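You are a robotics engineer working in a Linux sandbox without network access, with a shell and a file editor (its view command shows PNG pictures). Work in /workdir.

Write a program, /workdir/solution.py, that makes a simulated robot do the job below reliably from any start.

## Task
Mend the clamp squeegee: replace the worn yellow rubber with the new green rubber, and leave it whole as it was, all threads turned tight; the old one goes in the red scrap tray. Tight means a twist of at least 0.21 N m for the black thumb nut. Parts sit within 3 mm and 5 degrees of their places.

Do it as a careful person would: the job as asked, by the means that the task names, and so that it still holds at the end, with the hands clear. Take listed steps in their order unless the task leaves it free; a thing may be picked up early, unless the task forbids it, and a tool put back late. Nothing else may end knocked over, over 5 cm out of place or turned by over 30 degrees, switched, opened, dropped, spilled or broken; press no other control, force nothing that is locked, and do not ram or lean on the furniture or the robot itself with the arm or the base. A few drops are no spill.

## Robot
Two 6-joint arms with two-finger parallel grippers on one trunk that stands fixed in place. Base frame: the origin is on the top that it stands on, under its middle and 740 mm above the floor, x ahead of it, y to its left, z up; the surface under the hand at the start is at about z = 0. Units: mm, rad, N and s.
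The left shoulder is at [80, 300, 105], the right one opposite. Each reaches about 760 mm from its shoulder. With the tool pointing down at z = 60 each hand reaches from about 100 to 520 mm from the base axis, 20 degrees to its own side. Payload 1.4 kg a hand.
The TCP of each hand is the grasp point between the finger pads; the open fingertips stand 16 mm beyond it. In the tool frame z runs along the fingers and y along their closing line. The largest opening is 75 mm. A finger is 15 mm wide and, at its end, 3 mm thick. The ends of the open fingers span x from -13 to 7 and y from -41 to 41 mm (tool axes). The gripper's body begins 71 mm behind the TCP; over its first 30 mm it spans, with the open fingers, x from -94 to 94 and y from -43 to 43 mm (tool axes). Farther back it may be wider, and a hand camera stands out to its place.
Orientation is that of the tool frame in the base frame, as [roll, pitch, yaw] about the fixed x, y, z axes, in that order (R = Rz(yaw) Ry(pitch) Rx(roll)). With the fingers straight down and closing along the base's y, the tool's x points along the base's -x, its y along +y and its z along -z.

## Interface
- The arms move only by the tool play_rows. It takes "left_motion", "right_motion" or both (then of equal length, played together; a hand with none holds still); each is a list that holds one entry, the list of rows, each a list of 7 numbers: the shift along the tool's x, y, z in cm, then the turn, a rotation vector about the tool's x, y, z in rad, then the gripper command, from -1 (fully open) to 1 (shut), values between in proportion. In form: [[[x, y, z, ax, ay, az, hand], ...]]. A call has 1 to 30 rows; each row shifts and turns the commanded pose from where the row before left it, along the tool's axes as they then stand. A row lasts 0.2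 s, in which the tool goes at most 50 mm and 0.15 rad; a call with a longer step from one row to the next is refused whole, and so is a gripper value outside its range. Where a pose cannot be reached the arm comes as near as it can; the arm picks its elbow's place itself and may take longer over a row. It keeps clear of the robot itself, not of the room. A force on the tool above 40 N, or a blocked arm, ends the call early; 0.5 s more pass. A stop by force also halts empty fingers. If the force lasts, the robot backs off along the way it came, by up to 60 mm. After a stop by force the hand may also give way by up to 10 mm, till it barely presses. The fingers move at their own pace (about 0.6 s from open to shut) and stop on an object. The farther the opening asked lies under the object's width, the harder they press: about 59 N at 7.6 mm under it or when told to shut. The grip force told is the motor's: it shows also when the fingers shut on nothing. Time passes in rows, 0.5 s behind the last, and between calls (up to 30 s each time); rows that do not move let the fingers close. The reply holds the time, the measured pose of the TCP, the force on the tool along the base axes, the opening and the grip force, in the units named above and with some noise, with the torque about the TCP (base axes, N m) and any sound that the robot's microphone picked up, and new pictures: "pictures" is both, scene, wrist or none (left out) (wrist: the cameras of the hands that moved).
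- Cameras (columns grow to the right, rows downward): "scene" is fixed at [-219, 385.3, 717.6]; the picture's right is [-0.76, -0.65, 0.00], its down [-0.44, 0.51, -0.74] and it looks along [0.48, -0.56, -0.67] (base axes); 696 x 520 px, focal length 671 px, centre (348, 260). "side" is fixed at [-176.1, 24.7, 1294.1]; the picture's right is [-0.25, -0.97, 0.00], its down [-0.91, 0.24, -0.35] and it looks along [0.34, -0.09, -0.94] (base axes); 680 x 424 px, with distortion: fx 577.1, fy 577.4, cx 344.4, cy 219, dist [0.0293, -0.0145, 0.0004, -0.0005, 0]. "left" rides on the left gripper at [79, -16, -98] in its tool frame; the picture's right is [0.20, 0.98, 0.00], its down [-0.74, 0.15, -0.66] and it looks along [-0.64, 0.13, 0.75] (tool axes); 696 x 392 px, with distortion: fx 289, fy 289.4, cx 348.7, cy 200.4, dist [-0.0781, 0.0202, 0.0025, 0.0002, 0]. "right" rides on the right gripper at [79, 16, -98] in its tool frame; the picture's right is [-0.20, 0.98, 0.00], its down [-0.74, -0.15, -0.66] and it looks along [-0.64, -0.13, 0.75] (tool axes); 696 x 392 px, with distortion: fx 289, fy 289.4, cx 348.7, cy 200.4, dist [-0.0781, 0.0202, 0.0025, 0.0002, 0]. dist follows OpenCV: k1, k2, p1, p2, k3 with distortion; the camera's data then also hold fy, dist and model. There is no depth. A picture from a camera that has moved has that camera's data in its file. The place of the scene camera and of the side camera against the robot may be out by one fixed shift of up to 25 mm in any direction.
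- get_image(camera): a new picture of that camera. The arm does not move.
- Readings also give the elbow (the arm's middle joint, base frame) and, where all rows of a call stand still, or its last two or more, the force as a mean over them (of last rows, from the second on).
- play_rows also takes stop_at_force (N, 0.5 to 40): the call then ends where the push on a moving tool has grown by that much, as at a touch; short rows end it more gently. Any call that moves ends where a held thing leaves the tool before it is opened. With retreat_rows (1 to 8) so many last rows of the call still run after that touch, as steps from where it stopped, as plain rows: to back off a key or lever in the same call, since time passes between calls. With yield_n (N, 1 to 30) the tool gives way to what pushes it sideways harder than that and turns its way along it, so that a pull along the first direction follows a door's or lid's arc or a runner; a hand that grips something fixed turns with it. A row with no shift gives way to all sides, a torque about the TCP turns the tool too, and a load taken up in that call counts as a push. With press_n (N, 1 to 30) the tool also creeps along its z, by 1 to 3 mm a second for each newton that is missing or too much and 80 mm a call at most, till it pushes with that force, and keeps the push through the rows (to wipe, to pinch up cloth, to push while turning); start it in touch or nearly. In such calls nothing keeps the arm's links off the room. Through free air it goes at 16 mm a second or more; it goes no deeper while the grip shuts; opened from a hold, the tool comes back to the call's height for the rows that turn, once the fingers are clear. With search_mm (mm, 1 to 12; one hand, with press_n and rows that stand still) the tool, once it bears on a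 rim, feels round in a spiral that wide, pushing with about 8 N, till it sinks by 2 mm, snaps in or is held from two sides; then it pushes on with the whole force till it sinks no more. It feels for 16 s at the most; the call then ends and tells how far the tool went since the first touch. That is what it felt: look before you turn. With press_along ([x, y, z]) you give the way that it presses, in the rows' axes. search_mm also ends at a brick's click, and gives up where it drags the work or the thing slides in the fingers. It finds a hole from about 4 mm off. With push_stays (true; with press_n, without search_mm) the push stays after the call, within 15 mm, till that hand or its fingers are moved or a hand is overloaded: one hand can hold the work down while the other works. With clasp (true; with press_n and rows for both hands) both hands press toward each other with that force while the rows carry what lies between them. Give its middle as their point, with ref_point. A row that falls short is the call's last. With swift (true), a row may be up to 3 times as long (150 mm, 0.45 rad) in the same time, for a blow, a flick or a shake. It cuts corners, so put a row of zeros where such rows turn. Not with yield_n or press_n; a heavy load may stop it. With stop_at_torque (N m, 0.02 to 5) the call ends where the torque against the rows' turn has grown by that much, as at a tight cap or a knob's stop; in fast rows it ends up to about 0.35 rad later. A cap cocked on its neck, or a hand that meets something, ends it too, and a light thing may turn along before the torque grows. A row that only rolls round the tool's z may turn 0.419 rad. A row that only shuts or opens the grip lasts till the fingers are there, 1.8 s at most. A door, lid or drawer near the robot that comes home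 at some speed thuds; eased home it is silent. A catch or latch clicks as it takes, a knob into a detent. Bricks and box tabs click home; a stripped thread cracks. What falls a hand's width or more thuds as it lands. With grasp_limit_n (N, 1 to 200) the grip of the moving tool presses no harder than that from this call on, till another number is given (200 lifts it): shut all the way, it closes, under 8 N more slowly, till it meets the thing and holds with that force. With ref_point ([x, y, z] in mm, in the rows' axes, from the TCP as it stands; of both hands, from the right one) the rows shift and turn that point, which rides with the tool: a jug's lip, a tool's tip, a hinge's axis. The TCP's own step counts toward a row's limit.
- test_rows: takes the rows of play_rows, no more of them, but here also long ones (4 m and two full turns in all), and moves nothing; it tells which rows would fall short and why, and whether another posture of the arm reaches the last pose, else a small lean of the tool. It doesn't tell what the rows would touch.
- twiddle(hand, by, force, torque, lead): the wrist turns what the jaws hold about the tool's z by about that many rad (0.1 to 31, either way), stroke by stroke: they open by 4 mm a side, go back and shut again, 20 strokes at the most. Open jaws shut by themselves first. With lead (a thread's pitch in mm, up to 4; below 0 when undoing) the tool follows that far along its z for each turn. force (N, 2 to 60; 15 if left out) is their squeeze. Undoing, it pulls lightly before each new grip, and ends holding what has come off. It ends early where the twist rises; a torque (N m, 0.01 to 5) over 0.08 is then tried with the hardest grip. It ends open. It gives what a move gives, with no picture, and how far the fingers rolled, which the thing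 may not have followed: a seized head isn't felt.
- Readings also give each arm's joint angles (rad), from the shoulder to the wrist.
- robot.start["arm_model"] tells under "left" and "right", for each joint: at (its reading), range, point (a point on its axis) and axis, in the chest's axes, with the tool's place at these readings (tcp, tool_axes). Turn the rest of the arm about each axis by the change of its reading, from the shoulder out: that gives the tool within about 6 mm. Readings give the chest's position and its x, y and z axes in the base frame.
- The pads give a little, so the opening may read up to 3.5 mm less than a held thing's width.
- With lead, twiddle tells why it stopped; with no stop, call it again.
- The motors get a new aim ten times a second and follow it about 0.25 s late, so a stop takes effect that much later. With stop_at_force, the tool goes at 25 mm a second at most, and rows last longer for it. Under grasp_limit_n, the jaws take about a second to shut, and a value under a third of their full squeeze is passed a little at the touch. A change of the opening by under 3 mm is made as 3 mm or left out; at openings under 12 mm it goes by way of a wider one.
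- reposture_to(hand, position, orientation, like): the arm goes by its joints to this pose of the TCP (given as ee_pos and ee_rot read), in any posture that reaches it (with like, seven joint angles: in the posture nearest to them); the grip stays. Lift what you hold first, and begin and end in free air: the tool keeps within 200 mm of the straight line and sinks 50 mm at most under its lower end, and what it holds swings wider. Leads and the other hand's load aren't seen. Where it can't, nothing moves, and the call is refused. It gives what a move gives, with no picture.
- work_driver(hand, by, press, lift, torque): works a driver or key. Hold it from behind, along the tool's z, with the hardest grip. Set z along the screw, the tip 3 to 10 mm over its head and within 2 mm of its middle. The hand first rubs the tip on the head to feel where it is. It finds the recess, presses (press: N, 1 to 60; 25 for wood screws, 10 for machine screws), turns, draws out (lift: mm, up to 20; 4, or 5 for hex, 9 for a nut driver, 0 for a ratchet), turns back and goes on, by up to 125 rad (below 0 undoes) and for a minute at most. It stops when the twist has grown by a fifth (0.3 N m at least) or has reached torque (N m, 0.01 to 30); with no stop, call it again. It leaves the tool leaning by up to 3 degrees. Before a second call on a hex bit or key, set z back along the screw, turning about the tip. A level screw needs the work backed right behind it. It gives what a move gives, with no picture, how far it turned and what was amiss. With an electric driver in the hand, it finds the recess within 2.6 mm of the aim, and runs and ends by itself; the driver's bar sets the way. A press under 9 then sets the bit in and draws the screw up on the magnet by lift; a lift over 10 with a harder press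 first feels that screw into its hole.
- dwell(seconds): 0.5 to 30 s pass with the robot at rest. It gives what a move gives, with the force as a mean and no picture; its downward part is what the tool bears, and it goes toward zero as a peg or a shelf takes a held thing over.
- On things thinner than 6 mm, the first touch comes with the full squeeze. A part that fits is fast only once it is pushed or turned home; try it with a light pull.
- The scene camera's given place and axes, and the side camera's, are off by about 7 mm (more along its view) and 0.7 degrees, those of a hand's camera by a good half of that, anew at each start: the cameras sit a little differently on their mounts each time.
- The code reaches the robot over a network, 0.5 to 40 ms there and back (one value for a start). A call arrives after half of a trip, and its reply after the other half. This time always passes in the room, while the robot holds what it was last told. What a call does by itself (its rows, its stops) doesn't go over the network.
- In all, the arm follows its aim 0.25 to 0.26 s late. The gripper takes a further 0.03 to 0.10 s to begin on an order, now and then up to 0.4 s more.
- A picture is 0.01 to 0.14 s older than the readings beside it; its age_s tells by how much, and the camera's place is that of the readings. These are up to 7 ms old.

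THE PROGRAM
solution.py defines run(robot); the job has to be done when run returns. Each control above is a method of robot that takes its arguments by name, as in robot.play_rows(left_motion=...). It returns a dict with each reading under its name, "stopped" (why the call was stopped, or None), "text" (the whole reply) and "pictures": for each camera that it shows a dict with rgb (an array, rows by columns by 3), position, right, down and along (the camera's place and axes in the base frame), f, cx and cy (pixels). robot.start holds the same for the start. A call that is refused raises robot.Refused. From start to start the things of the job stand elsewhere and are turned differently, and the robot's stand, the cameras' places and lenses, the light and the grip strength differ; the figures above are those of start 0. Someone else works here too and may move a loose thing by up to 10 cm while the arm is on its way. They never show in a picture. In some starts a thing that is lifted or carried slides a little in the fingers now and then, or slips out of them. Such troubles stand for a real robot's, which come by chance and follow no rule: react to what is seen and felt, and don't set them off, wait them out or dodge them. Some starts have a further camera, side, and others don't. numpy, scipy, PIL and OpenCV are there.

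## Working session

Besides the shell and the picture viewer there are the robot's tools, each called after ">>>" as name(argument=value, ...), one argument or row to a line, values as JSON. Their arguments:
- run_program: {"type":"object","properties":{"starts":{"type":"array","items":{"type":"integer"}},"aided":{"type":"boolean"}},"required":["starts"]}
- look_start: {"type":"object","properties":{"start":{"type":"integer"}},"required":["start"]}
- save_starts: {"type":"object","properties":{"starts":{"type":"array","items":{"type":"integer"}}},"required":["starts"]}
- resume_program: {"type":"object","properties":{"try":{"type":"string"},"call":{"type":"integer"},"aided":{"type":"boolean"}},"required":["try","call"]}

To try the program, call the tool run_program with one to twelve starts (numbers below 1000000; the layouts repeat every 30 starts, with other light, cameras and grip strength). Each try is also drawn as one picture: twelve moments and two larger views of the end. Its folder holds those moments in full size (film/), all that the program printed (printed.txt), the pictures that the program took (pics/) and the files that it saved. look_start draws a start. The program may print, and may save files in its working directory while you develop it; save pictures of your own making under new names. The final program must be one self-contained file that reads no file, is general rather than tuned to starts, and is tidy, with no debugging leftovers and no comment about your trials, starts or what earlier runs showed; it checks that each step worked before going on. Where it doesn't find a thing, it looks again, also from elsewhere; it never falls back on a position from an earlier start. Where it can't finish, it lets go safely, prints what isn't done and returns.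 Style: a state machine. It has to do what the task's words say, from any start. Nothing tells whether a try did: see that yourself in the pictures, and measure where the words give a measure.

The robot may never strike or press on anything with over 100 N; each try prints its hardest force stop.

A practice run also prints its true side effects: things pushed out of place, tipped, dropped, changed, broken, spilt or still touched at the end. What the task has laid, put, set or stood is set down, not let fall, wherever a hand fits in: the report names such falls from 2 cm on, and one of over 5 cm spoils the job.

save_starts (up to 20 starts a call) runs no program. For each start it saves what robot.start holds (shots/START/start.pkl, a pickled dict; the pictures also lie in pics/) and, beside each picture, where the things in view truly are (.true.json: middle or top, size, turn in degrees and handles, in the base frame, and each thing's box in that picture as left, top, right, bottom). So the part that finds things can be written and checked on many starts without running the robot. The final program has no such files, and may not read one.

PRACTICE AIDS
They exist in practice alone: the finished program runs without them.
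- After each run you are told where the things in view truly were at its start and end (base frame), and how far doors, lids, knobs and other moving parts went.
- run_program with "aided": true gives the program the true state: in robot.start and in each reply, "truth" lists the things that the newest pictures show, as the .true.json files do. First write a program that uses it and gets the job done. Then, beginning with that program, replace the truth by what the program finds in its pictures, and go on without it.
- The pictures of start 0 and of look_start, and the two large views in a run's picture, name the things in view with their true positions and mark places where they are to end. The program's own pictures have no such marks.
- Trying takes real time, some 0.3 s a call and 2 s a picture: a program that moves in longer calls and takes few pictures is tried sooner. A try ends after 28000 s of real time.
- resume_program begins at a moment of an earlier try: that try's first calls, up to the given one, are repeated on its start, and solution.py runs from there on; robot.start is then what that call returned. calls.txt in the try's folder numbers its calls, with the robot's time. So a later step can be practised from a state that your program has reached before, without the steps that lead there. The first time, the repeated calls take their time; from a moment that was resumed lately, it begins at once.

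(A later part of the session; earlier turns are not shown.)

>>> run_program(
  starts=[39,19,38,32,34,35,36,37,43,44,45,47],
  aided=true,
)

```text
start 39: the program ran to its end; ended at 1462 s after 525 calls; force stops 0; side effects: none; picture: runs/023_start39/film.png
truly, at the start (base frame, mm): new green rubber middle [291.0, 209.0, 22.0], turned 4.0 degrees; clamp bar middle [334.0, -114.0, 32.0], turned -86.0 degrees; black thumb nut middle [330.0, -54.0, 46.0], turned -86.0 degrees; black thumb nut middle [338.0, -174.0, 46.0], turned -86.0 degrees; worn yellow rubber middle [324.0, -115.0, 21.0], turned -86.0 degrees; red scrap tray top [333.0, -385.0, 13.0], turned 4.0 degrees; red scrap tray middle [333.0, -385.0, 20.0], turned 4.0 degrees; squeegee handle middle [371.0, -111.0, 28.0], turned -86.0 degrees; squeegee board middle [314.0, -116.0, 9.0], turned -86.0 degrees; squeegee leaflet middle [578.0, -2.0, 133.0], turned -90.0 degrees
truly, at the end (base frame, mm): new green rubber middle [324.0, -113.0, 21.0], turned -87.0 degrees; clamp bar middle [334.0, -112.0, 32.0], turned -87.0 degrees; black thumb nut middle [330.0, -53.0, 46.0], turned 30.0 degrees; black thumb nut middle [337.0, -173.0, 46.0], turned -16.0 degrees; worn yellow rubber middle [332.0, -386.0, 18.0], turned -176.0 degrees; red scrap tray top [333.0, -385.0, 13.0], turned 4.0 degrees; red scrap tray middle [333.0, -385.0, 20.0], turned 4.0 degrees; squeegee handle middle [371.0, -111.0, 28.0], turned -87.0 degrees; squeegee board middle [314.0, -116.0, 9.0], turned -86.0 degrees; squeegee leaflet middle [578.0, -2.0, 133.0], turned -90.0 degrees
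c139 The DROP n1 20 22 (-67.0 13.6 52.3 | -0.4 -0.5 43.3) ['blac(-63 14 17 y28 t0)', 'blac(-71 -47 17 y23 t0)']
c139 Setback (take off the left nut): the right arm the held thing left the tool
c151 The DROP bar 15 21 (-17.7 -124.3 64.0 | 0.1 -0.7 22.3) ['clam(-12 -112 33 y-61 t11)']
c151 Setback (lift off the clamp bar): the right arm the held thing left the tool
c170 Setback (lay the worn rubber in the scrap tray): the worn rubber is not where it was
c183 The DROP old 10 30 (-10.0 -88.3 73.7 | -0.4 -0.0 58.4) ['worn(-15 -87 45 y-28 t11)']
c183 Setback (lay the worn rubber in the scrap tray): the right arm the held thing left the tool
c219 The DROP new 1 8 (-48.9 -33.5 64.4 | 0.1 -0.5 90.1) ['new (-47 -32 25 y-3 t21)']
c219 Setback (put the new rubber on the studs): the right arm the held thing left the tool
c247 The DROP bar 16 21 (-41.8 -62.5 50.7 | 0.6 -0.6 71.8) ['clam(-48 -59 25 y-16 t14)']
c247 Setback (put the clamp bar back): the right arm the held thing left the tool
c300 The DROP n1 7 10 (-18.0 48.0 74.3 | 1.0 -0.6 33.7) ['blac(-56 43 17 y-48 t180)', 'blac(-1 -61 51 y-87 t0)']
c300 Setback (start the left nut): the right arm the held thing left the tool
c320 Setback (start the left nut): the left nut is askew in the fingers
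c333 Setback (start the left nut): the left nut is askew in the fingers
c345 Setback (start the left nut): the left nut is askew in the fingers
c363 Setback (start the left nut): the left nut does not come to rest
c451 The left nut is tight at 0.49 N m.
c516 The right nut is tight at 0.42 N m.
c525 The squeegee is mended.
c525 END DONE {'UNDO_LEFT_NUT': 1, 'REMOVE_BAR': 1, 'SCRAP_OLD': 2, 'FIT_NEW': 1, 'FIT_BAR': 1, 'START_LEFT_NUT': 5}

start 19: the program ran to its end; ended at 1033 s after 440 calls; force stops 0; side effects: none; picture: runs/023_start19/film.png
truly, at the start (base frame, mm): new green rubber middle [322.0, 203.0, 22.0], turned -4.0 degrees; clamp bar middle [322.0, -123.0, 32.0], turned -94.0 degrees; black thumb nut middle [325.0, -63.0, 46.0], turned -94.0 degrees; black thumb nut middle [318.0, -183.0, 46.0], turned -94.0 degrees; worn yellow rubber middle [312.0, -122.0, 21.0], turned -94.0 degrees; red scrap tray top [285.0, -391.0, 13.0], turned -4.0 degrees; red scrap tray middle [285.0, -391.0, 20.0], turned -4.0 degrees; squeegee handle middle [359.0, -125.0, 28.0], turned -94.0 degrees; squeegee leaflet middle [574.0, -160.0, 133.0], turned -95.0 degrees; squeegee board middle [302.0, -121.0, 9.0], turned -94.0 degrees
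truly, at the end (base frame, mm): new green rubber middle [312.0, -122.0, 21.0], turned -94.0 degrees; clamp bar middle [322.0, -122.0, 32.0], turned -94.0 degrees; black thumb nut middle [326.0, -62.0, 46.0], turned 0.0 degrees; black thumb nut middle [317.0, -182.0, 46.0], turned -16.0 degrees; worn yellow rubber middle [284.0, -392.0, 18.0], turned 176.0 degrees; red scrap tray top [285.0, -391.0, 13.0], turned -4.0 degrees; red scrap tray middle [285.0, -391.0, 20.0], turned -4.0 degrees; squeegee handle middle [359.0, -125.0, 28.0], turned -94.0 degrees; squeegee leaflet middle [574.0, -160.0, 133.0], turned -95.0 degrees; squeegee board middle [302.0, -122.0, 9.0], turned -94.0 degrees
c144 The DROP bar 8 21 (-10.2 -68.4 74.3 | 0.2 -1.0 54.0) ['clam(-38 -38 32 y-30 t179)']
c144 Setback (lift off the clamp bar): the right arm the held thing left the tool
c167 The DROP old 18 28 (-20.6 -182.4 65.7 | 0.2 -0.3 30.0) ['worn(-14 -166 39 y-57 t4)']
c167 Setback (lay the worn rubber in the scrap tray): the right arm the held thing left the tool
c192 The DROP new 4 22 (-33.3 289.3 50.1 | -0.1 -0.4 -17.6) ['new (-35 299 21 y77 t9)']
c192 Setback (put the new rubber on the studs): the left arm the held thing left the tool
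c219 The DROP new 5 8 (-22.9 -16.2 73.3 | 0.3 -0.1 90.4) ['new (-30 -15 19 y1 t12)']
c219 Setback (put the new rubber on the studs): the right arm the held thing left the tool
c243 The DROP bar 2 21 (-25.2 -151.0 67.8 | 0.3 -0.8 8.9) ['clam(-19 -158 15 y-85 t180)']
c243 Setback (put the clamp bar back): the right arm the held thing left the tool
c286 The DROP n1 1 10 (-62.9 15.3 53.7 | -0.0 0.2 52.9) ['blac(-69 14 17 y23 t0)', 'blac(-1 -61 51 y-81 t0)']
c286 Setback (start the left nut): the right arm the held thing left the tool
c370 The left nut is tight at 0.38 N m.
c431 The right nut is tight at 0.35 N m.
c440 The squeegee is mended.
c440 END DONE {'REMOVE_BAR': 1, 'SCRAP_OLD': 1, 'FIT_NEW': 2, 'FIT_BAR': 1, 'START_LEFT_NUT': 1}

start 38: the program ran to its end; ended at 1059 s after 458 calls; force stops 0; side effects: none; picture: runs/023_start38/film.png
truly, at the start (base frame, mm): new green rubber middle [331.0, 189.0, 22.0], turned 2.0 degrees; clamp bar middle [363.0, -135.0, 32.0], turned -88.0 degrees; black thumb nut middle [361.0, -75.0, 46.0], turned -88.0 degrees; black thumb nut middle [365.0, -195.0, 46.0], turned -88.0 degrees; worn yellow rubber middle [353.0, -135.0, 21.0], turned -88.0 degrees; red scrap tray top [353.0, -405.0, 13.0], turned 2.0 degrees; red scrap tray middle [353.0, -405.0, 20.0], turned 2.0 degrees; squeegee handle middle [401.0, -133.0, 28.0], turned -88.0 degrees; squeegee board middle [343.0, -135.0, 9.0], turned -88.0 degrees; squeegee leaflet middle [608.0, -150.0, 133.0], turned -85.0 degrees
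truly, at the end (base frame, mm): new green rubber middle [354.0, -134.0, 21.0], turned -89.0 degrees; clamp bar middle [364.0, -134.0, 32.0], turned -88.0 degrees; black thumb nut middle [361.0, -74.0, 46.0], turned 68.0 degrees; black thumb nut middle [365.0, -194.0, 46.0], turned 6.0 degrees; worn yellow rubber middle [353.0, -406.0, 18.0], turned -178.0 degrees; red scrap tray top [353.0, -405.0, 13.0], turned 2.0 degrees; red scrap tray middle [353.0, -405.0, 20.0], turned 2.0 degrees; squeegee handle middle [401.0, -133.0, 28.0], turned -88.0 degrees; squeegee board middle [343.0, -135.0, 9.0], turned -88.0 degrees; squeegee leaflet middle [608.0, -150.0, 133.0], turned -85.0 degrees
c140 The DROP n1 11 22 (-37.6 34.3 67.5 | -0.0 -0.4 80.2) ['blac(-34 39 34 y61 t0)', 'blac(-71 -47 17 y18 t0)']
c140 Setback (take off the left nut): the right arm the held thing left the tool
c163 The DROP bar 2 21 (-1.3 -20.5 73.9 | -0.1 -0.5 80.8) ['clam(-1 -8 52 y-5 t0)']
c163 Setback (lift off the clamp bar): the right arm the held thing left the tool
c186 The DROP old 18 29 (-17.9 -175.8 63.7 | 0.3 -0.6 31.9) ['worn(-16 -162 39 y-55 t4)']
c186 Setback (lay the worn rubber in the scrap tray): the right arm the held thing left the tool
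c221 The DROP new 2 20 (-104.5 123.4 51.2 | 0.3 -0.0 90.3) ['new (-108 137 14 y0 t0)']
c221 Setback (put the new rubber on the studs): the right arm the held thing left the tool
c247 The DROP bar 15 21 (-40.2 -71.6 62.3 | 0.5 -0.6 67.6) ['clam(-42 -72 27 y-26 t12)']
c247 Setback (put the clamp bar back): the right arm the held thing left the tool
c283 The DROP n0 2 9 (-55.4 -50.9 55.7 | 0.0 0.0 24.8) ['blac(-71 15 17 y85 t0)', 'blac(-60 -47 17 y16 t0)']
c283 Setback (start the right nut): the right arm the held thing left the tool
c383 The left nut is tight at 0.35 N m.
c449 The right nut is tight at 0.35 N m.
c458 The squeegee is mended.
c458 END DONE {'UNDO_LEFT_NUT': 1, 'REMOVE_BAR': 1, 'SCRAP_OLD': 1, 'FIT_NEW': 1, 'FIT_BAR': 1, 'START_RIGHT_NUT': 1}

start 32: the program ran to its end; ended at 1106 s after 469 calls; force stops 0; side effects: none; picture: runs/023_start32/film.png
truly, at the start (base frame, mm): new green rubber middle [310.0, 148.0, 22.0], turned -5.0 degrees; clamp bar middle [301.0, -178.0, 32.0], turned -95.0 degrees; black thumb nut middle [306.0, -118.0, 46.0], turned -95.0 degrees; black thumb nut middle [295.0, -238.0, 46.0], turned -95.0 degrees; worn yellow rubber middle [291.0, -177.0, 21.0], turned -95.0 degrees; red scrap tray top [256.0, -445.0, 13.0], turned -5.0 degrees; squeegee handle middle [338.0, -181.0, 28.0], turned -95.0 degrees; squeegee leaflet middle [558.0, -199.0, 133.0], turned -92.0 degrees; squeegee board middle [281.0, -176.0, 9.0], turned -95.0 degrees; red scrap tray middle [256.0, -445.0, 20.0], turned -5.0 degrees
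truly, at the end (base frame, mm): new green rubber middle [290.0, -178.0, 21.0], turned -95.0 degrees; clamp bar middle [301.0, -178.0, 32.0], turned -95.0 degrees; black thumb nut middle [306.0, -118.0, 46.0], turned -102.0 degrees; black thumb nut middle [295.0, -237.0, 46.0], turned 145.0 degrees; worn yellow rubber middle [257.0, -447.0, 18.0], turned 175.0 degrees; red scrap tray top [256.0, -445.0, 13.0], turned -5.0 degrees; squeegee handle middle [337.0, -181.0, 28.0], turned -95.0 degrees; squeegee leaflet middle [558.0, -199.0, 133.0], turned -92.0 degrees; squeegee board middle [281.0, -176.0, 9.0], turned -95.0 degrees; red scrap tray middle [256.0, -445.0, 20.0], turned -5.0 degrees
c134 The DROP n1 17 21 (-58.7 18.4 55.1 | -0.4 -0.8 57.6) ['blac(-55 23 17 y41 t0)', 'blac(-71 -45 17 y29 t0)']
c134 Setback (take off the left nut): the right arm the held thing left the tool
c156 The DROP bar 3 21 (-3.5 -29.7 73.7 | 0.1 -0.5 76.2) ['clam(-25 -14 31 y-1 t7)']
c156 Setback (lift off the clamp bar): the right arm the held thing left the tool
c191 The DROP new 9 22 (-56.3 243.2 50.2 | -0.4 -0.1 -39.3) ['new (-56 259 14 y55 t0)']
c191 Setback (put the new rubber on the studs): the left arm the held thing left the tool
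c215 The DROP new 18 21 (-64.9 -24.3 53.0 | 0.6 0.4 89.8) ['new (-49 2 25 y-1 t23)']
c215 Setback (put the new rubber on the studs): the right arm the held thing left the tool
c241 The DROP bar 1 21 (-24.9 -158.1 49.9 | 0.1 -0.3 4.6) ['clam(-20 -164 15 y269 t0)']
c241 Setback (put the clamp bar back): the right arm the held thing left the tool
c266 The DROP n0 5 9 (-30.0 -56.0 72.5 | 0.4 -0.1 26.0) ['blac(-73 15 17 y-63 t0)', 'blac(-70 -50 17 y-19 t180)']
c266 Setback (start the right nut): the right arm the held thing left the tool
c289 Setback (start the right nut): the right nut cannot be lined up with
c400 The left nut is tight at 0.49 N m.
c460 The right nut is tight at 0.39 N m.
c469 The squeegee is mended.
c469 END DONE {'UNDO_LEFT_NUT': 1, 'REMOVE_BAR': 1, 'FIT_NEW': 2, 'FIT_BAR': 1, 'START_RIGHT_NUT': 2}

start 34: the program ran to its end; ended at 1783 s after 565 calls; force stops 0; side effects: none; picture: runs/023_start34/film.png
truly, at the start (base frame, mm): new green rubber middle [326.0, 153.0, 22.0], turned 0.0 degrees; clamp bar middle [345.0, -173.0, 32.0], turned -90.0 degrees; black thumb nut middle [345.0, -113.0, 46.0], turned -90.0 degrees; black thumb nut middle [344.0, -233.0, 46.0], turned -90.0 degrees; worn yellow rubber middle [335.0, -173.0, 21.0], turned -90.0 degrees; red scrap tray top [324.0, -442.0, 13.0], turned 0.0 degrees; squeegee handle middle [382.0, -173.0, 28.0], turned -90.0 degrees; squeegee board middle [325.0, -172.0, 9.0], turned -90.0 degrees; red scrap tray middle [324.0, -442.0, 20.0], turned 0.0 degrees; squeegee leaflet middle [599.0, -234.0, 133.0], turned -88.0 degrees
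truly, at the end (base frame, mm): new green rubber middle [334.0, -172.0, 21.0], turned -91.0 degrees; clamp bar middle [345.0, -172.0, 32.0], turned -90.0 degrees; black thumb nut middle [344.0, -232.0, 46.0], turned -58.0 degrees; black thumb nut middle [345.0, -113.0, 46.0], turned -135.0 degrees; worn yellow rubber middle [325.0, -442.0, 18.0], turned 0.0 degrees; red scrap tray top [324.0, -443.0, 13.0], turned 0.0 degrees; squeegee handle middle [382.0, -173.0, 28.0], turned -90.0 degrees; squeegee board middle [325.0, -173.0, 9.0], turned -90.0 degrees; red scrap tray middle [324.0, -443.0, 20.0], turned 0.0 degrees; squeegee leaflet middle [620.0, -229.0, 133.0], turned -88.0 degrees
c149 Setback (take off the left nut): the left nut is not in the fingers
c156 Setback (take off the left nut): the left nut is not where it was
c162 Setback (take off the left nut): the left nut is not in the fingers
c167 Setback (take off the left nut): the left nut is not where it was
c194 The DROP bar 3 21 (-3.2 -29.2 74.2 | -0.1 -0.3 76.9) ['clam(-21 -11 31 y2 t7)']
c194 Setback (lift off the clamp bar): the right arm the held thing left the tool
c218 The DROP old 9 28 (-13.9 -93.4 72.7 | -0.1 -0.4 59.8) ['worn(-23 -65 36 y-33 t46)']
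c218 Setback (lay the worn rubber in the scrap tray): the right arm the held thing left the tool
c246 The DROP new 4 22 (-32.6 288.6 49.1 | 0.2 -0.2 -17.4) ['new (-32 300 21 y77 t9)']
c246 Setback (put the new rubber on the studs): the left arm the held thing left the tool
c270 The DROP new 16 21 (-65.7 -4.7 50.9 | 0.4 -0.6 90.8) ['new (-70 14 24 y1 t6)']
c270 Setback (put the new rubber on the studs): the right arm the held thing left the tool
c288 Setback (put the new rubber on the studs): the new rubber does not reach its seat
c314 The DROP bar 8 21 (-32.0 -114.0 73.8 | 0.6 -0.3 36.2) ['clam(-26 -122 32 y-61 t10)']
c314 Setback (put the clamp bar back): the right arm the held thing left the tool
c339 The DROP n0 7 9 (-11.0 -60.4 73.7 | 0.0 -0.4 12.9) ['blac(33 -38 25 y256 t0)', 'blac(-22 -56 39 y10 t54)']
c339 Setback (start the right nut): the right arm the held thing left the tool
c370 Setback (start the left nut): the left nut is not where it was
c381 Setback (start the left nut): the left nut is askew in the fingers
c384 The DROP n1 10 14 (-54.6 23.4 76.4 | -0.3 26.3 75.0) ['blac(-1 -60 51 y232 t0)', 'blac(-49 39 20 y158 t37)']
c395 Setback (start the left nut): the left nut is askew in the fingers
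c487 The left nut is tight at 0.36 N m.
c556 The right nut is tight at 0.47 N m.
c565 The squeegee is mended.
c565 END DONE {'UNDO_LEFT_NUT': 4, 'REMOVE_BAR': 1, 'SCRAP_OLD': 1, 'FIT_NEW': 3, 'FIT_BAR': 1, 'START_RIGHT_NUT': 1, 'START_LEFT_NUT': 3}

start 35: the program ran to its end; ended at 1191 s after 467 calls; force stops 0; side effects: none; picture: runs/023_start35/film.png
truly, at the start (base frame, mm): new green rubber middle [277.0, 157.0, 22.0], turned 3.0 degrees; clamp bar middle [312.0, -167.0, 32.0], turned -87.0 degrees; black thumb nut middle [310.0, -107.0, 46.0], turned -87.0 degrees; black thumb nut middle [315.0, -227.0, 46.0], turned -87.0 degrees; worn yellow rubber middle [302.0, -167.0, 21.0], turned -87.0 degrees; red scrap tray top [305.0, -437.0, 13.0], turned 3.0 degrees; squeegee handle middle [350.0, -165.0, 28.0], turned -87.0 degrees; red scrap tray middle [305.0, -437.0, 20.0], turned 3.0 degrees; squeegee board middle [292.0, -168.0, 9.0], turned -87.0 degrees; squeegee leaflet middle [554.0, -144.0, 133.0], turned -87.0 degrees
truly, at the end (base frame, mm): new green rubber middle [303.0, -167.0, 21.0], turned -88.0 degrees; clamp bar middle [313.0, -167.0, 32.0], turned -88.0 degrees; black thumb nut middle [310.0, -107.0, 46.0], turned -126.0 degrees; black thumb nut middle [314.0, -227.0, 46.0], turned -163.0 degrees; worn yellow rubber middle [305.0, -438.0, 18.0], turned -177.0 degrees; red scrap tray top [305.0, -438.0, 13.0], turned 3.0 degrees; squeegee handle middle [350.0, -166.0, 28.0], turned -88.0 degrees; red scrap tray middle [305.0, -438.0, 20.0], turned 3.0 degrees; squeegee board middle [292.0, -168.0, 9.0], turned -87.0 degrees; squeegee leaflet middle [554.0, -144.0, 133.0], turned -87.0 degrees
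c68 The DROP n0 3 20 (-8.8 -61.2 72.9 | -0.5 -0.6 94.3) ['blac(0 59 46 y0 t0)', 'blac(-26 -54 36 y146 t32)']
c68 Setback (take off the right nut): the right arm the held thing left the tool
c146 The DROP n1 3 22 (-7.9 50.5 76.2 | -1.0 -0.2 116.4) ['blac(29 24 25 y-64 t180)', 'blac(-69 -43 17 y228 t0)']
c146 Setback (take off the left nut): the right arm the held thing left the tool
c171 The DROP bar 17 21 (-20.4 -139.9 66.4 | 0.4 -1.0 13.2) ['clam(-12 -135 19 y-79 t7)']
c171 Setback (lift off the clamp bar): the right arm the held thing left the tool
c206 The DROP new 12 23 (-75.4 221.3 49.0 | -0.0 0.1 -49.2) ['new (-72 238 14 y44 t0)']
c206 Setback (put the new rubber on the studs): the left arm the held thing left the tool
c237 The DROP bar 6 8 (-6.7 -11.2 72.5 | 0.4 -0.5 89.4) ['clam(-21 -10 31 y0 t11)']
c237 Setback (put the clamp bar back): the right arm the held thing left the tool
c264 The DROP n0 2 9 (-53.4 -50.6 54.2 | 0.1 0.0 22.6) ['blac(-70 23 17 y23 t180)', 'blac(-60 -46 17 y226 t0)']
c264 Setback (start the right nut): the right arm the held thing left the tool
c296 Setback (start the left nut): the left nut is askew in the fingers
c311 The DROP n1 5 10 (-34.8 37.9 65.7 | 0.4 -6.7 38.5) ['blac(-74 45 17 y255 t0)', 'blac(-1 -61 51 y130 t0)']
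c311 Setback (start the left nut): the right arm the held thing left the tool
c393 The left nut is tight at 0.35 N m.
c458 The right nut is tight at 0.42 N m.
c467 The squeegee is mended.
c467 END DONE {'UNDO_RIGHT_NUT': 1, 'UNDO_LEFT_NUT': 1, 'REMOVE_BAR': 1, 'FIT_NEW': 1, 'FIT_BAR': 1, 'START_RIGHT_NUT': 1, 'START_LEFT_NUT': 2}

start 36: the program ran to its end; ended at 1013 s after 427 calls; force stops 0; side effects: none; picture: runs/023_start36/film.png
truly, at the start (base frame, mm): new green rubber middle [329.0, 148.0, 22.0], turned -7.0 degrees; clamp bar middle [311.0, -177.0, 32.0], turned -97.0 degrees; black thumb nut middle [318.0, -118.0, 46.0], turned -97.0 degrees; black thumb nut middle [304.0, -237.0, 46.0], turned -97.0 degrees; worn yellow rubber middle [301.0, -176.0, 21.0], turned -97.0 degrees; red scrap tray top [259.0, -443.0, 13.0], turned -7.0 degrees; squeegee handle middle [348.0, -182.0, 28.0], turned -97.0 degrees; squeegee leaflet middle [557.0, -212.0, 133.0], turned -93.0 degrees; squeegee board middle [291.0, -175.0, 9.0], turned -97.0 degrees; red scrap tray middle [259.0, -443.0, 20.0], turned -7.0 degrees
truly, at the end (base frame, mm): new green rubber middle [302.0, -174.0, 21.0], turned -97.0 degrees; clamp bar middle [312.0, -176.0, 32.0], turned -97.0 degrees; black thumb nut middle [319.0, -117.0, 46.0], turned -133.0 degrees; black thumb nut middle [303.0, -236.0, 46.0], turned -18.0 degrees; worn yellow rubber middle [259.0, -444.0, 18.0], turned 173.0 degrees; red scrap tray top [259.0, -443.0, 13.0], turned -7.0 degrees; squeegee handle middle [348.0, -181.0, 28.0], turned -97.0 degrees; squeegee leaflet middle [557.0, -212.0, 133.0], turned -93.0 degrees; squeegee board middle [291.0, -175.0, 9.0], turned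 -97.0 degrees; red scrap tray middle [259.0, -443.0, 20.0], turned -7.0 degrees
c137 The DROP n1 10 22 (-31.5 33.9 67.9 | -0.5 -0.3 92.8) ['blac(-72 83 17 y266 t0)', 'blac(-72 -47 17 y24 t0)']
c137 Setback (take off the left nut): the right arm the held thing left the tool
c149 The DROP bar 5 21 (-4.8 -46.6 75.0 | -0.4 -0.6 67.2) ['clam(-10 -34 32 y-26 t0)']
c149 Setback (lift off the clamp bar): the right arm the held thing left the tool
c172 The DROP old 14 28 (-17.5 -144.2 63.1 | -0.0 -0.1 42.7) ['worn(-15 -126 38 y-42 t14)']
c172 Setback (lay the worn rubber in the scrap tray): the right arm the held thing left the tool
c198 The DROP new 5 21 (-42.5 293.4 48.7 | -0.2 -0.1 -23.0) ['new (-44 302 21 y72 t8)']
c198 Setback (put the new rubber on the studs): the left arm the held thing left the tool
c208 Setback (put the new rubber on the studs): the left arm stopped in row 12 (left hand): the held thing left the tool; the commanded pose is now the measured one
c249 The DROP bar 8 21 (-33.3 -113.3 73.2 | 0.0 -0.2 36.0) ['clam(-25 -122 32 y-61 t10)']
c249 Setback (put the clamp bar back): the right arm the held thing left the tool
c358 The left nut is tight at 0.35 N m.
c418 The right nut is tight at 0.37 N m.
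c427 The squeegee is mended.
c427 END DONE {'UNDO_LEFT_NUT': 1, 'REMOVE_BAR': 1, 'SCRAP_OLD': 1, 'FIT_NEW': 2, 'FIT_BAR': 1}

start 37: the program ran to its end; ended at 1042 s after 436 calls; force stops 0; side effects: none; picture: runs/023_start37/film.png
truly, at the start (base frame, mm): new green rubber middle [310.0, 125.0, 22.0], turned -6.0 degrees; clamp bar middle [296.0, -200.0, 32.0], turned -96.0 degrees; black thumb nut middle [302.0, -140.0, 46.0], turned -96.0 degrees; black thumb nut middle [289.0, -260.0, 46.0], turned -96.0 degrees; worn yellow rubber middle [286.0, -199.0, 21.0], turned -96.0 degrees; red scrap tray top [248.0, -467.0, 13.0], turned -6.0 degrees; squeegee handle middle [333.0, -204.0, 28.0], turned -96.0 degrees; squeegee leaflet middle [549.0, -228.0, 133.0], turned -94.0 degrees; squeegee board middle [276.0, -198.0, 9.0], turned -96.0 degrees; red scrap tray middle [248.0, -467.0, 20.0], turned -6.0 degrees
truly, at the end (base frame, mm): new green rubber middle [286.0, -198.0, 21.0], turned -96.0 degrees; clamp bar middle [296.0, -199.0, 32.0], turned -97.0 degrees; black thumb nut middle [303.0, -139.0, 46.0], turned -34.0 degrees; black thumb nut middle [289.0, -259.0, 46.0], turned 51.0 degrees; worn yellow rubber middle [246.0, -465.0, 18.0], turned 174.0 degrees; red scrap tray top [247.0, -467.0, 13.0], turned -6.0 degrees; squeegee handle middle [333.0, -203.0, 28.0], turned -97.0 degrees; squeegee leaflet middle [549.0, -228.0, 133.0], turned -94.0 degrees; squeegee board middle [276.0, -198.0, 9.0], turned -96.0 degrees; red scrap tray middle [247.0, -467.0, 20.0], turned -6.0 degrees
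c69 The DROP n0 10 19 (-40.0 -54.7 65.7 | -0.8 -0.4 66.5) ['blac(-1 59 46 y0 t0)', 'blac(-35 -54 34 y69 t0)']
c69 Setback (take off the right nut): the right arm the held thing left the tool
c160 The DROP bar 16 21 (-18.7 -132.4 64.8 | 0.2 -0.9 17.7) ['clam(-16 -120 33 y-67 t10)']
c160 Setback (lift off the clamp bar): the right arm the held thing left the tool
c183 The DROP old 9 28 (-16.1 -93.6 71.9 | 0.0 0.1 59.7) ['worn(-15 -78 46 y-24 t12)']
c183 Setback (lay the worn rubber in the scrap tray): the right arm the held thing left the tool
c235 The DROP bar 9 21 (-34.7 -109.4 72.4 | 0.6 -0.4 40.0) ['clam(-30 -112 31 y-54 t9)']
c235 Setback (put the clamp bar back): the right arm the held thing left the tool
c276 The DROP n1 5 14 (-72.6 29.0 49.5 | 0.4 -0.7 53.0) ['blac(-79 27 17 y12 t0)', 'blac(-2 -62 51 y-8 t0)']
c276 Setback (start the left nut): the right arm the held thing left the tool
c364 The left nut is tight at 0.41 N m.
c427 The right nut is tight at 0.36 N m.
c436 The squeegee is mended.
c436 END DONE {'UNDO_RIGHT_NUT': 1, 'REMOVE_BAR': 1, 'SCRAP_OLD': 1, 'FIT_BAR': 1, 'START_LEFT_NUT': 1}

start 43: the program ran to its end; ended at 1044 s after 444 calls; force stops 0; side effects: none; picture: runs/023_start43/film.png
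truly, at the start (base frame, mm): new green rubber middle [323.0, 200.0, 22.0], turned -3.0 degrees; clamp bar middle [328.0, -125.0, 32.0], turned -93.0 degrees; black thumb nut middle [331.0, -65.0, 46.0], turned -93.0 degrees; black thumb nut middle [325.0, -185.0, 46.0], turned -93.0 degrees; worn yellow rubber middle [318.0, -125.0, 21.0], turned -93.0 degrees; red scrap tray top [295.0, -394.0, 13.0], turned -3.0 degrees; red scrap tray middle [295.0, -394.0, 20.0], turned -3.0 degrees; squeegee handle middle [365.0, -127.0, 28.0], turned -93.0 degrees; squeegee leaflet middle [585.0, -182.0, 133.0], turned -89.0 degrees; squeegee board middle [308.0, -124.0, 9.0], turned -93.0 degrees
truly, at the end (base frame, mm): new green rubber middle [318.0, -125.0, 21.0], turned -94.0 degrees; clamp bar middle [328.0, -124.0, 32.0], turned -94.0 degrees; black thumb nut middle [331.0, -65.0, 46.0], turned 34.0 degrees; black thumb nut middle [324.0, -185.0, 46.0], turned -13.0 degrees; worn yellow rubber middle [292.0, -396.0, 18.0], turned 177.0 degrees; red scrap tray top [295.0, -394.0, 13.0], turned -3.0 degrees; red scrap tray middle [295.0, -394.0, 20.0], turned -3.0 degrees; squeegee handle middle [365.0, -128.0, 28.0], turned -93.0 degrees; squeegee leaflet middle [585.0, -182.0, 133.0], turned -89.0 degrees; squeegee board middle [308.0, -124.0, 9.0], turned -93.0 degrees
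c151 The DROP bar 1 21 (-0.3 -12.3 75.4 | -0.3 -0.4 85.3) ['clam(-2 -1 32 y0 t0)']
c151 Setback (lift off the clamp bar): the right arm the held thing left the tool
c174 The DROP old 11 28 (-15.7 -114.7 72.3 | 0.4 -0.3 52.6) ['worn(-12 -99 43 y-35 t20)']
c174 Setback (lay the worn rubber in the scrap tray): the right arm the held thing left the tool
c198 The DROP new 10 22 (-59.9 236.5 47.2 | -0.5 0.2 -42.8) ['new (-60 250 14 y52 t0)']
c198 Setback (put the new rubber on the studs): the left arm the held thing left the tool
c240 The DROP bar 5 8 (-12.2 -17.3 74.0 | 0.1 -0.1 90.3) ['clam(-24 -12 31 y1 t7)']
c240 Setback (put the clamp bar back): the right arm the held thing left the tool
c280 The DROP n1 6 10 (-26.6 41.9 75.5 | 0.2 -0.5 42.9) ['blac(-31 40 34 y20 t0)', 'blac(-1 -61 51 y-76 t0)']
c280 Setback (start the left nut): the right arm the held thing left the tool
c365 The left nut is tight at 0.39 N m.
c435 The right nut is tight at 0.38 N m.
c444 The squeegee is mended.
c444 END DONE {'REMOVE_BAR': 1, 'SCRAP_OLD': 1, 'FIT_NEW': 1, 'FIT_BAR': 1, 'START_LEFT_NUT': 1}

start 44: the program ran to its end; ended at 1207 s after 369 calls; force stops 0; side effects: none; picture: runs/023_start44/film.png
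truly, at the start (base frame, mm): new green rubber middle [307.0, 221.0, 22.0], turned 2.0 degrees; clamp bar middle [338.0, -103.0, 32.0], turned -88.0 degrees; black thumb nut middle [336.0, -43.0, 46.0], turned -88.0 degrees; black thumb nut middle [340.0, -163.0, 46.0], turned -88.0 degrees; worn yellow rubber middle [328.0, -104.0, 21.0], turned -88.0 degrees; red scrap tray top [328.0, -374.0, 13.0], turned 2.0 degrees; red scrap tray middle [328.0, -374.0, 20.0], turned 2.0 degrees; squeegee handle middle [376.0, -102.0, 28.0], turned -88.0 degrees; squeegee board middle [318.0, -104.0, 9.0], turned -88.0 degrees; squeegee leaflet middle [587.0, -125.0, 133.0], turned -88.0 degrees
truly, at the end (base frame, mm): new green rubber middle [328.0, -103.0, 24.0], turned -88.0 degrees; clamp bar middle [338.0, -103.0, 33.0], turned -88.0 degrees; black thumb nut middle [266.0, -91.0, 17.0], turned -73.0 degrees; black thumb nut middle [292.0, -8.0, 17.0], turned -167.0 degrees; worn yellow rubber middle [326.0, -376.0, 18.0], turned -178.0 degrees; red scrap tray top [328.0, -374.0, 13.0], turned 2.0 degrees; red scrap tray middle [328.0, -374.0, 20.0], turned 2.0 degrees; squeegee handle middle [375.0, -102.0, 28.0], turned -88.0 degrees; squeegee board middle [318.0, -104.0, 9.0], turned -88.0 degrees; squeegee leaflet middle [587.0, -125.0, 133.0], turned -88.0 degrees
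c72 The DROP n0 1 20 (2.6 -59.7 77.4 | -1.5 -0.4 115.1) ['blac(-1 59 46 y0 t0)', 'blac(26 -55 31 y183 t87)']
c72 Setback (take off the right nut): the right arm the held thing left the tool
c170 The DROP bar 11 21 (-15.1 -92.0 73.8 | 0.5 -0.6 40.9) ['clam(-2 -90 36 y-53 t12)']
c170 Setback (lift off the clamp bar): the right arm the held thing left the tool
c206 The DROP new 8 22 (-51.1 254.2 48.2 | -0.3 0.4 -34.2) ['new (-43 268 14 y65 t0)']
c206 Setback (put the new rubber on the studs): the left arm the held thing left the tool
c235 Setback (put the new rubber on the studs): the new rubber does not reach its seat
c238 The DROP new 5 20 (-36.4 32.7 80.2 | -0.9 4.5 89.9) ['new (-33 31 28 y1 t12)']
c267 Setback (put the new rubber on the studs): the new rubber does not reach its seat
c285 Setback (put the new rubber on the studs): the new rubber does not reach its seat
c313 The DROP bar 15 21 (-39.1 -69.4 64.4 | -0.9 0.3 66.7) ['clam(-37 -72 29 y-27 t11)']
c313 Setback (put the clamp bar back): the right arm the held thing left the tool
c333 Setback (put the clamp bar back): the clamp bar does not reach its seat
c344 Setback (put the clamp bar back): the clamp bar does not reach its seat
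c355 Setback (start the right nut): the right arm fell short of its aim
c356 Setback (empty the hands): the right arm fell short of its aim
c358 Setback (start the right nut): the right arm fell short of its aim
c359 Setback (empty the hands): the right arm fell short of its aim
c361 Setback (start the right nut): the right arm fell short of its aim
c362 Setback (empty the hands): the right arm fell short of its aim
c363 Setback (empty the hands): the right arm fell short of its aim
c364 Setback (empty the hands): the right arm fell short of its aim
c365 Setback (empty the hands): the right arm fell short of its aim
c366 Setback (let go and report): the right arm fell short of its aim
c367 Setback (let go and report): the right arm fell short of its aim
c369 Not done: start the right nut; start the left nut; tighten the left nut; tighten the right nut; check the mended squeegee
c369 END FAILED {'UNDO_RIGHT_NUT': 1, 'REMOVE_BAR': 1, 'FIT_NEW': 4, 'FIT_BAR': 3, 'START_RIGHT_NUT': 9}

start 45: the program ran to its end; ended at 1268 s after 482 calls; force stops 0; side effects: none; picture: runs/023_start45/film.png
truly, at the start (base frame, mm): new green rubber middle [302.0, 222.0, 22.0], turned 5.0 degrees; clamp bar middle [348.0, -100.0, 32.0], turned -85.0 degrees; black thumb nut middle [343.0, -40.0, 46.0], turned -85.0 degrees; black thumb nut middle [353.0, -160.0, 46.0], turned -85.0 degrees; worn yellow rubber middle [338.0, -101.0, 21.0], turned -85.0 degrees; red scrap tray top [351.0, -371.0, 13.0], turned 5.0 degrees; red scrap tray middle [351.0, -371.0, 20.0], turned 5.0 degrees; squeegee handle middle [386.0, -97.0, 28.0], turned -85.0 degrees; squeegee board middle [328.0, -102.0, 9.0], turned -85.0 degrees; squeegee leaflet middle [599.0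, -101.0, 133.0], turned -90.0 degrees
truly, at the end (base frame, mm): new green rubber middle [338.0, -100.0, 21.0], turned -86.0 degrees; clamp bar middle [348.0, -100.0, 32.0], turned -87.0 degrees; black thumb nut middle [344.0, -40.0, 46.0], turned 56.0 degrees; black thumb nut middle [352.0, -160.0, 46.0], turned 140.0 degrees; worn yellow rubber middle [349.0, -372.0, 18.0], turned -175.0 degrees; red scrap tray top [351.0, -371.0, 13.0], turned 5.0 degrees; red scrap tray middle [351.0, -371.0, 20.0], turned 5.0 degrees; squeegee handle middle [386.0, -97.0, 28.0], turned -86.0 degrees; squeegee board middle [328.0, -102.0, 9.0], turned -85.0 degrees; squeegee leaflet middle [599.0, -101.0, 133.0], turned -90.0 degrees
c69 The DROP n0 6 23 (-19.1 -58.1 72.6 | -0.3 -0.6 89.8) ['blac(0 59 46 y0 t0)', 'blac(-25 -59 39 y80 t51)']
c69 Setback (take off the right nut): the right arm the held thing left the tool
c84 Setback (take off the right nut): the right nut does not come to rest
c186 The DROP old 21 28 (-21.4 -216.4 57.5 | -0.4 -0.1 19.6) ['worn(-16 -197 33 y-67 t8)']
c186 Setback (lay the worn rubber in the scrap tray): the right arm the held thing left the tool
c212 The DROP new 18 22 (-99.2 166.1 44.9 | -0.7 0.3 -77.9) ['new (-93 185 14 y17 t0)']
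c212 Setback (put the new rubber on the studs): the left arm the held thing left the tool
c227 The DROP new 10 24 (-77.2 82.4 50.5 | -0.0 -0.1 100.1) ['new (-79 98 23 y11 t5)']
c227 Setback (put the new rubber on the studs): the right arm the held thing left the tool
c252 The DROP bar 4 21 (-29.1 -138.0 66.1 | -0.1 0.1 18.9) ['clam(-23 -146 15 y-79 t0)']
c252 Setback (put the clamp bar back): the right arm the held thing left the tool
c306 The DROP n1 4 10 (-40.8 32.8 67.3 | 0.1 -0.4 38.9) ['blac(-49 30 20 y-5 t36)', 'blac(-1 -61 51 y62 t0)']
c306 Setback (start the left nut): the right arm the held thing left the tool
c315 Setback (start the left nut): the left nut is not where it was
c324 Setback (start the left nut): the left nut is askew in the fingers
c412 The left nut is tight at 0.41 N m.
c473 The right nut is tight at 0.35 N m.
c482 The squeegee is mended.
c482 END DONE {'UNDO_RIGHT_NUT': 2, 'SCRAP_OLD': 1, 'FIT_NEW': 2, 'FIT_BAR': 1, 'START_LEFT_NUT': 3}

start 47: the program ran to its end; ended at 1116 s after 336 calls; force stops 0; side effects: none; picture: runs/023_start47/film.png
truly, at the start (base frame, mm): new green rubber middle [292.0, 199.0, 22.0], turned -2.0 degrees; clamp bar middle [298.0, -127.0, 32.0], turned -92.0 degrees; black thumb nut middle [301.0, -67.0, 46.0], turned -92.0 degrees; black thumb nut middle [296.0, -187.0, 46.0], turned -92.0 degrees; worn yellow rubber middle [288.0, -126.0, 21.0], turned -92.0 degrees; red scrap tray top [267.0, -396.0, 13.0], turned -2.0 degrees; red scrap tray middle [267.0, -396.0, 20.0], turned -2.0 degrees; squeegee handle middle [336.0, -128.0, 28.0], turned -92.0 degrees; squeegee leaflet middle [545.0, -116.0, 133.0], turned -94.0 degrees; squeegee board middle [278.0, -126.0, 9.0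], turned -92.0 degrees
truly, at the end (base frame, mm): new green rubber middle [287.0, -128.0, 22.0], turned -92.0 degrees; clamp bar middle [267.0, -228.0, 37.0], turned -141.0 degrees; black thumb nut middle [230.0, -108.0, 17.0], turned 35.0 degrees; black thumb nut middle [200.0, -253.0, 17.0], turned -47.0 degrees; worn yellow rubber middle [266.0, -396.0, 18.0], turned 177.0 degrees; red scrap tray top [267.0, -396.0, 13.0], turned -2.0 degrees; red scrap tray middle [267.0, -396.0, 20.0], turned -2.0 degrees; squeegee handle middle [335.0, -129.0, 28.0], turned -92.0 degrees; squeegee leaflet middle [548.0, -118.0, 133.0], turned -93.0 degrees; squeegee board middle [278.0, -126.0, 9.0], turned -92.0 degrees
c68 The DROP n0 14 19 (-56.6 -50.6 54.6 | 0.1 -0.7 59.4) ['blac(1 59 46 y0 t0)', 'blac(-50 -50 17 y54 t0)']
c68 Setback (take off the right nut): the right arm the held thing left the tool
c145 The DROP n1 14 21 (-50.2 26.3 55.3 | 0.2 -0.1 78.6) ['blac(-48 31 20 y41 t39)', 'blac(-70 -44 17 y103 t0)']
c145 Setback (take off the left nut): the right arm the held thing left the tool
c153 Setback (take off the left nut): the left nut is not where it was
c173 The DROP bar 18 21 (-19.9 -149.4 65.4 | 0.2 -0.3 8.8) ['clam(-16 -141 19 y-77 t6)']
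c173 Setback (lift off the clamp bar): the right arm the held thing left the tool
c209 The DROP new 3 22 (-29.2 299.2 49.2 | -0.1 0.0 -13.5) ['new (-25 310 22 y81 t0)']
c209 Setback (put the new rubber on the studs): the left arm the held thing left the tool
c244 The DROP bar 11 21 (-34.5 -96.3 75.1 | -0.3 0.5 49.4) ['clam(-27 -102 38 y-49 t37)']
c244 Setback (put the clamp bar back): the right arm the held thing left the tool
c250 Setback (put the clamp bar back): the clamp bar is not where it was
c263 Setback (put the clamp bar back): the clamp bar is not in the fingers
c272 Setback (put the clamp bar back): the clamp bar is not where it was
c279 Setback (put the clamp bar back): the clamp bar is not where it was
c304 Setback (put the clamp bar back): the clamp bar is not where it was
c316 Setback (put the clamp bar back): the clamp bar is not where it was
c327 Setback (put the clamp bar back): the clamp bar cannot be lined up with
c331 Setback (put the clamp bar back): the clamp bar is not where it was
c336 Not done: put the clamp bar back; start the right nut; start the left nut; tighten the left nut; tighten the right nut; check the mended squeegee
c336 END FAILED {'UNDO_RIGHT_NUT': 1, 'UNDO_LEFT_NUT': 2, 'REMOVE_BAR': 1, 'FIT_NEW': 1, 'FIT_BAR': 9}
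```

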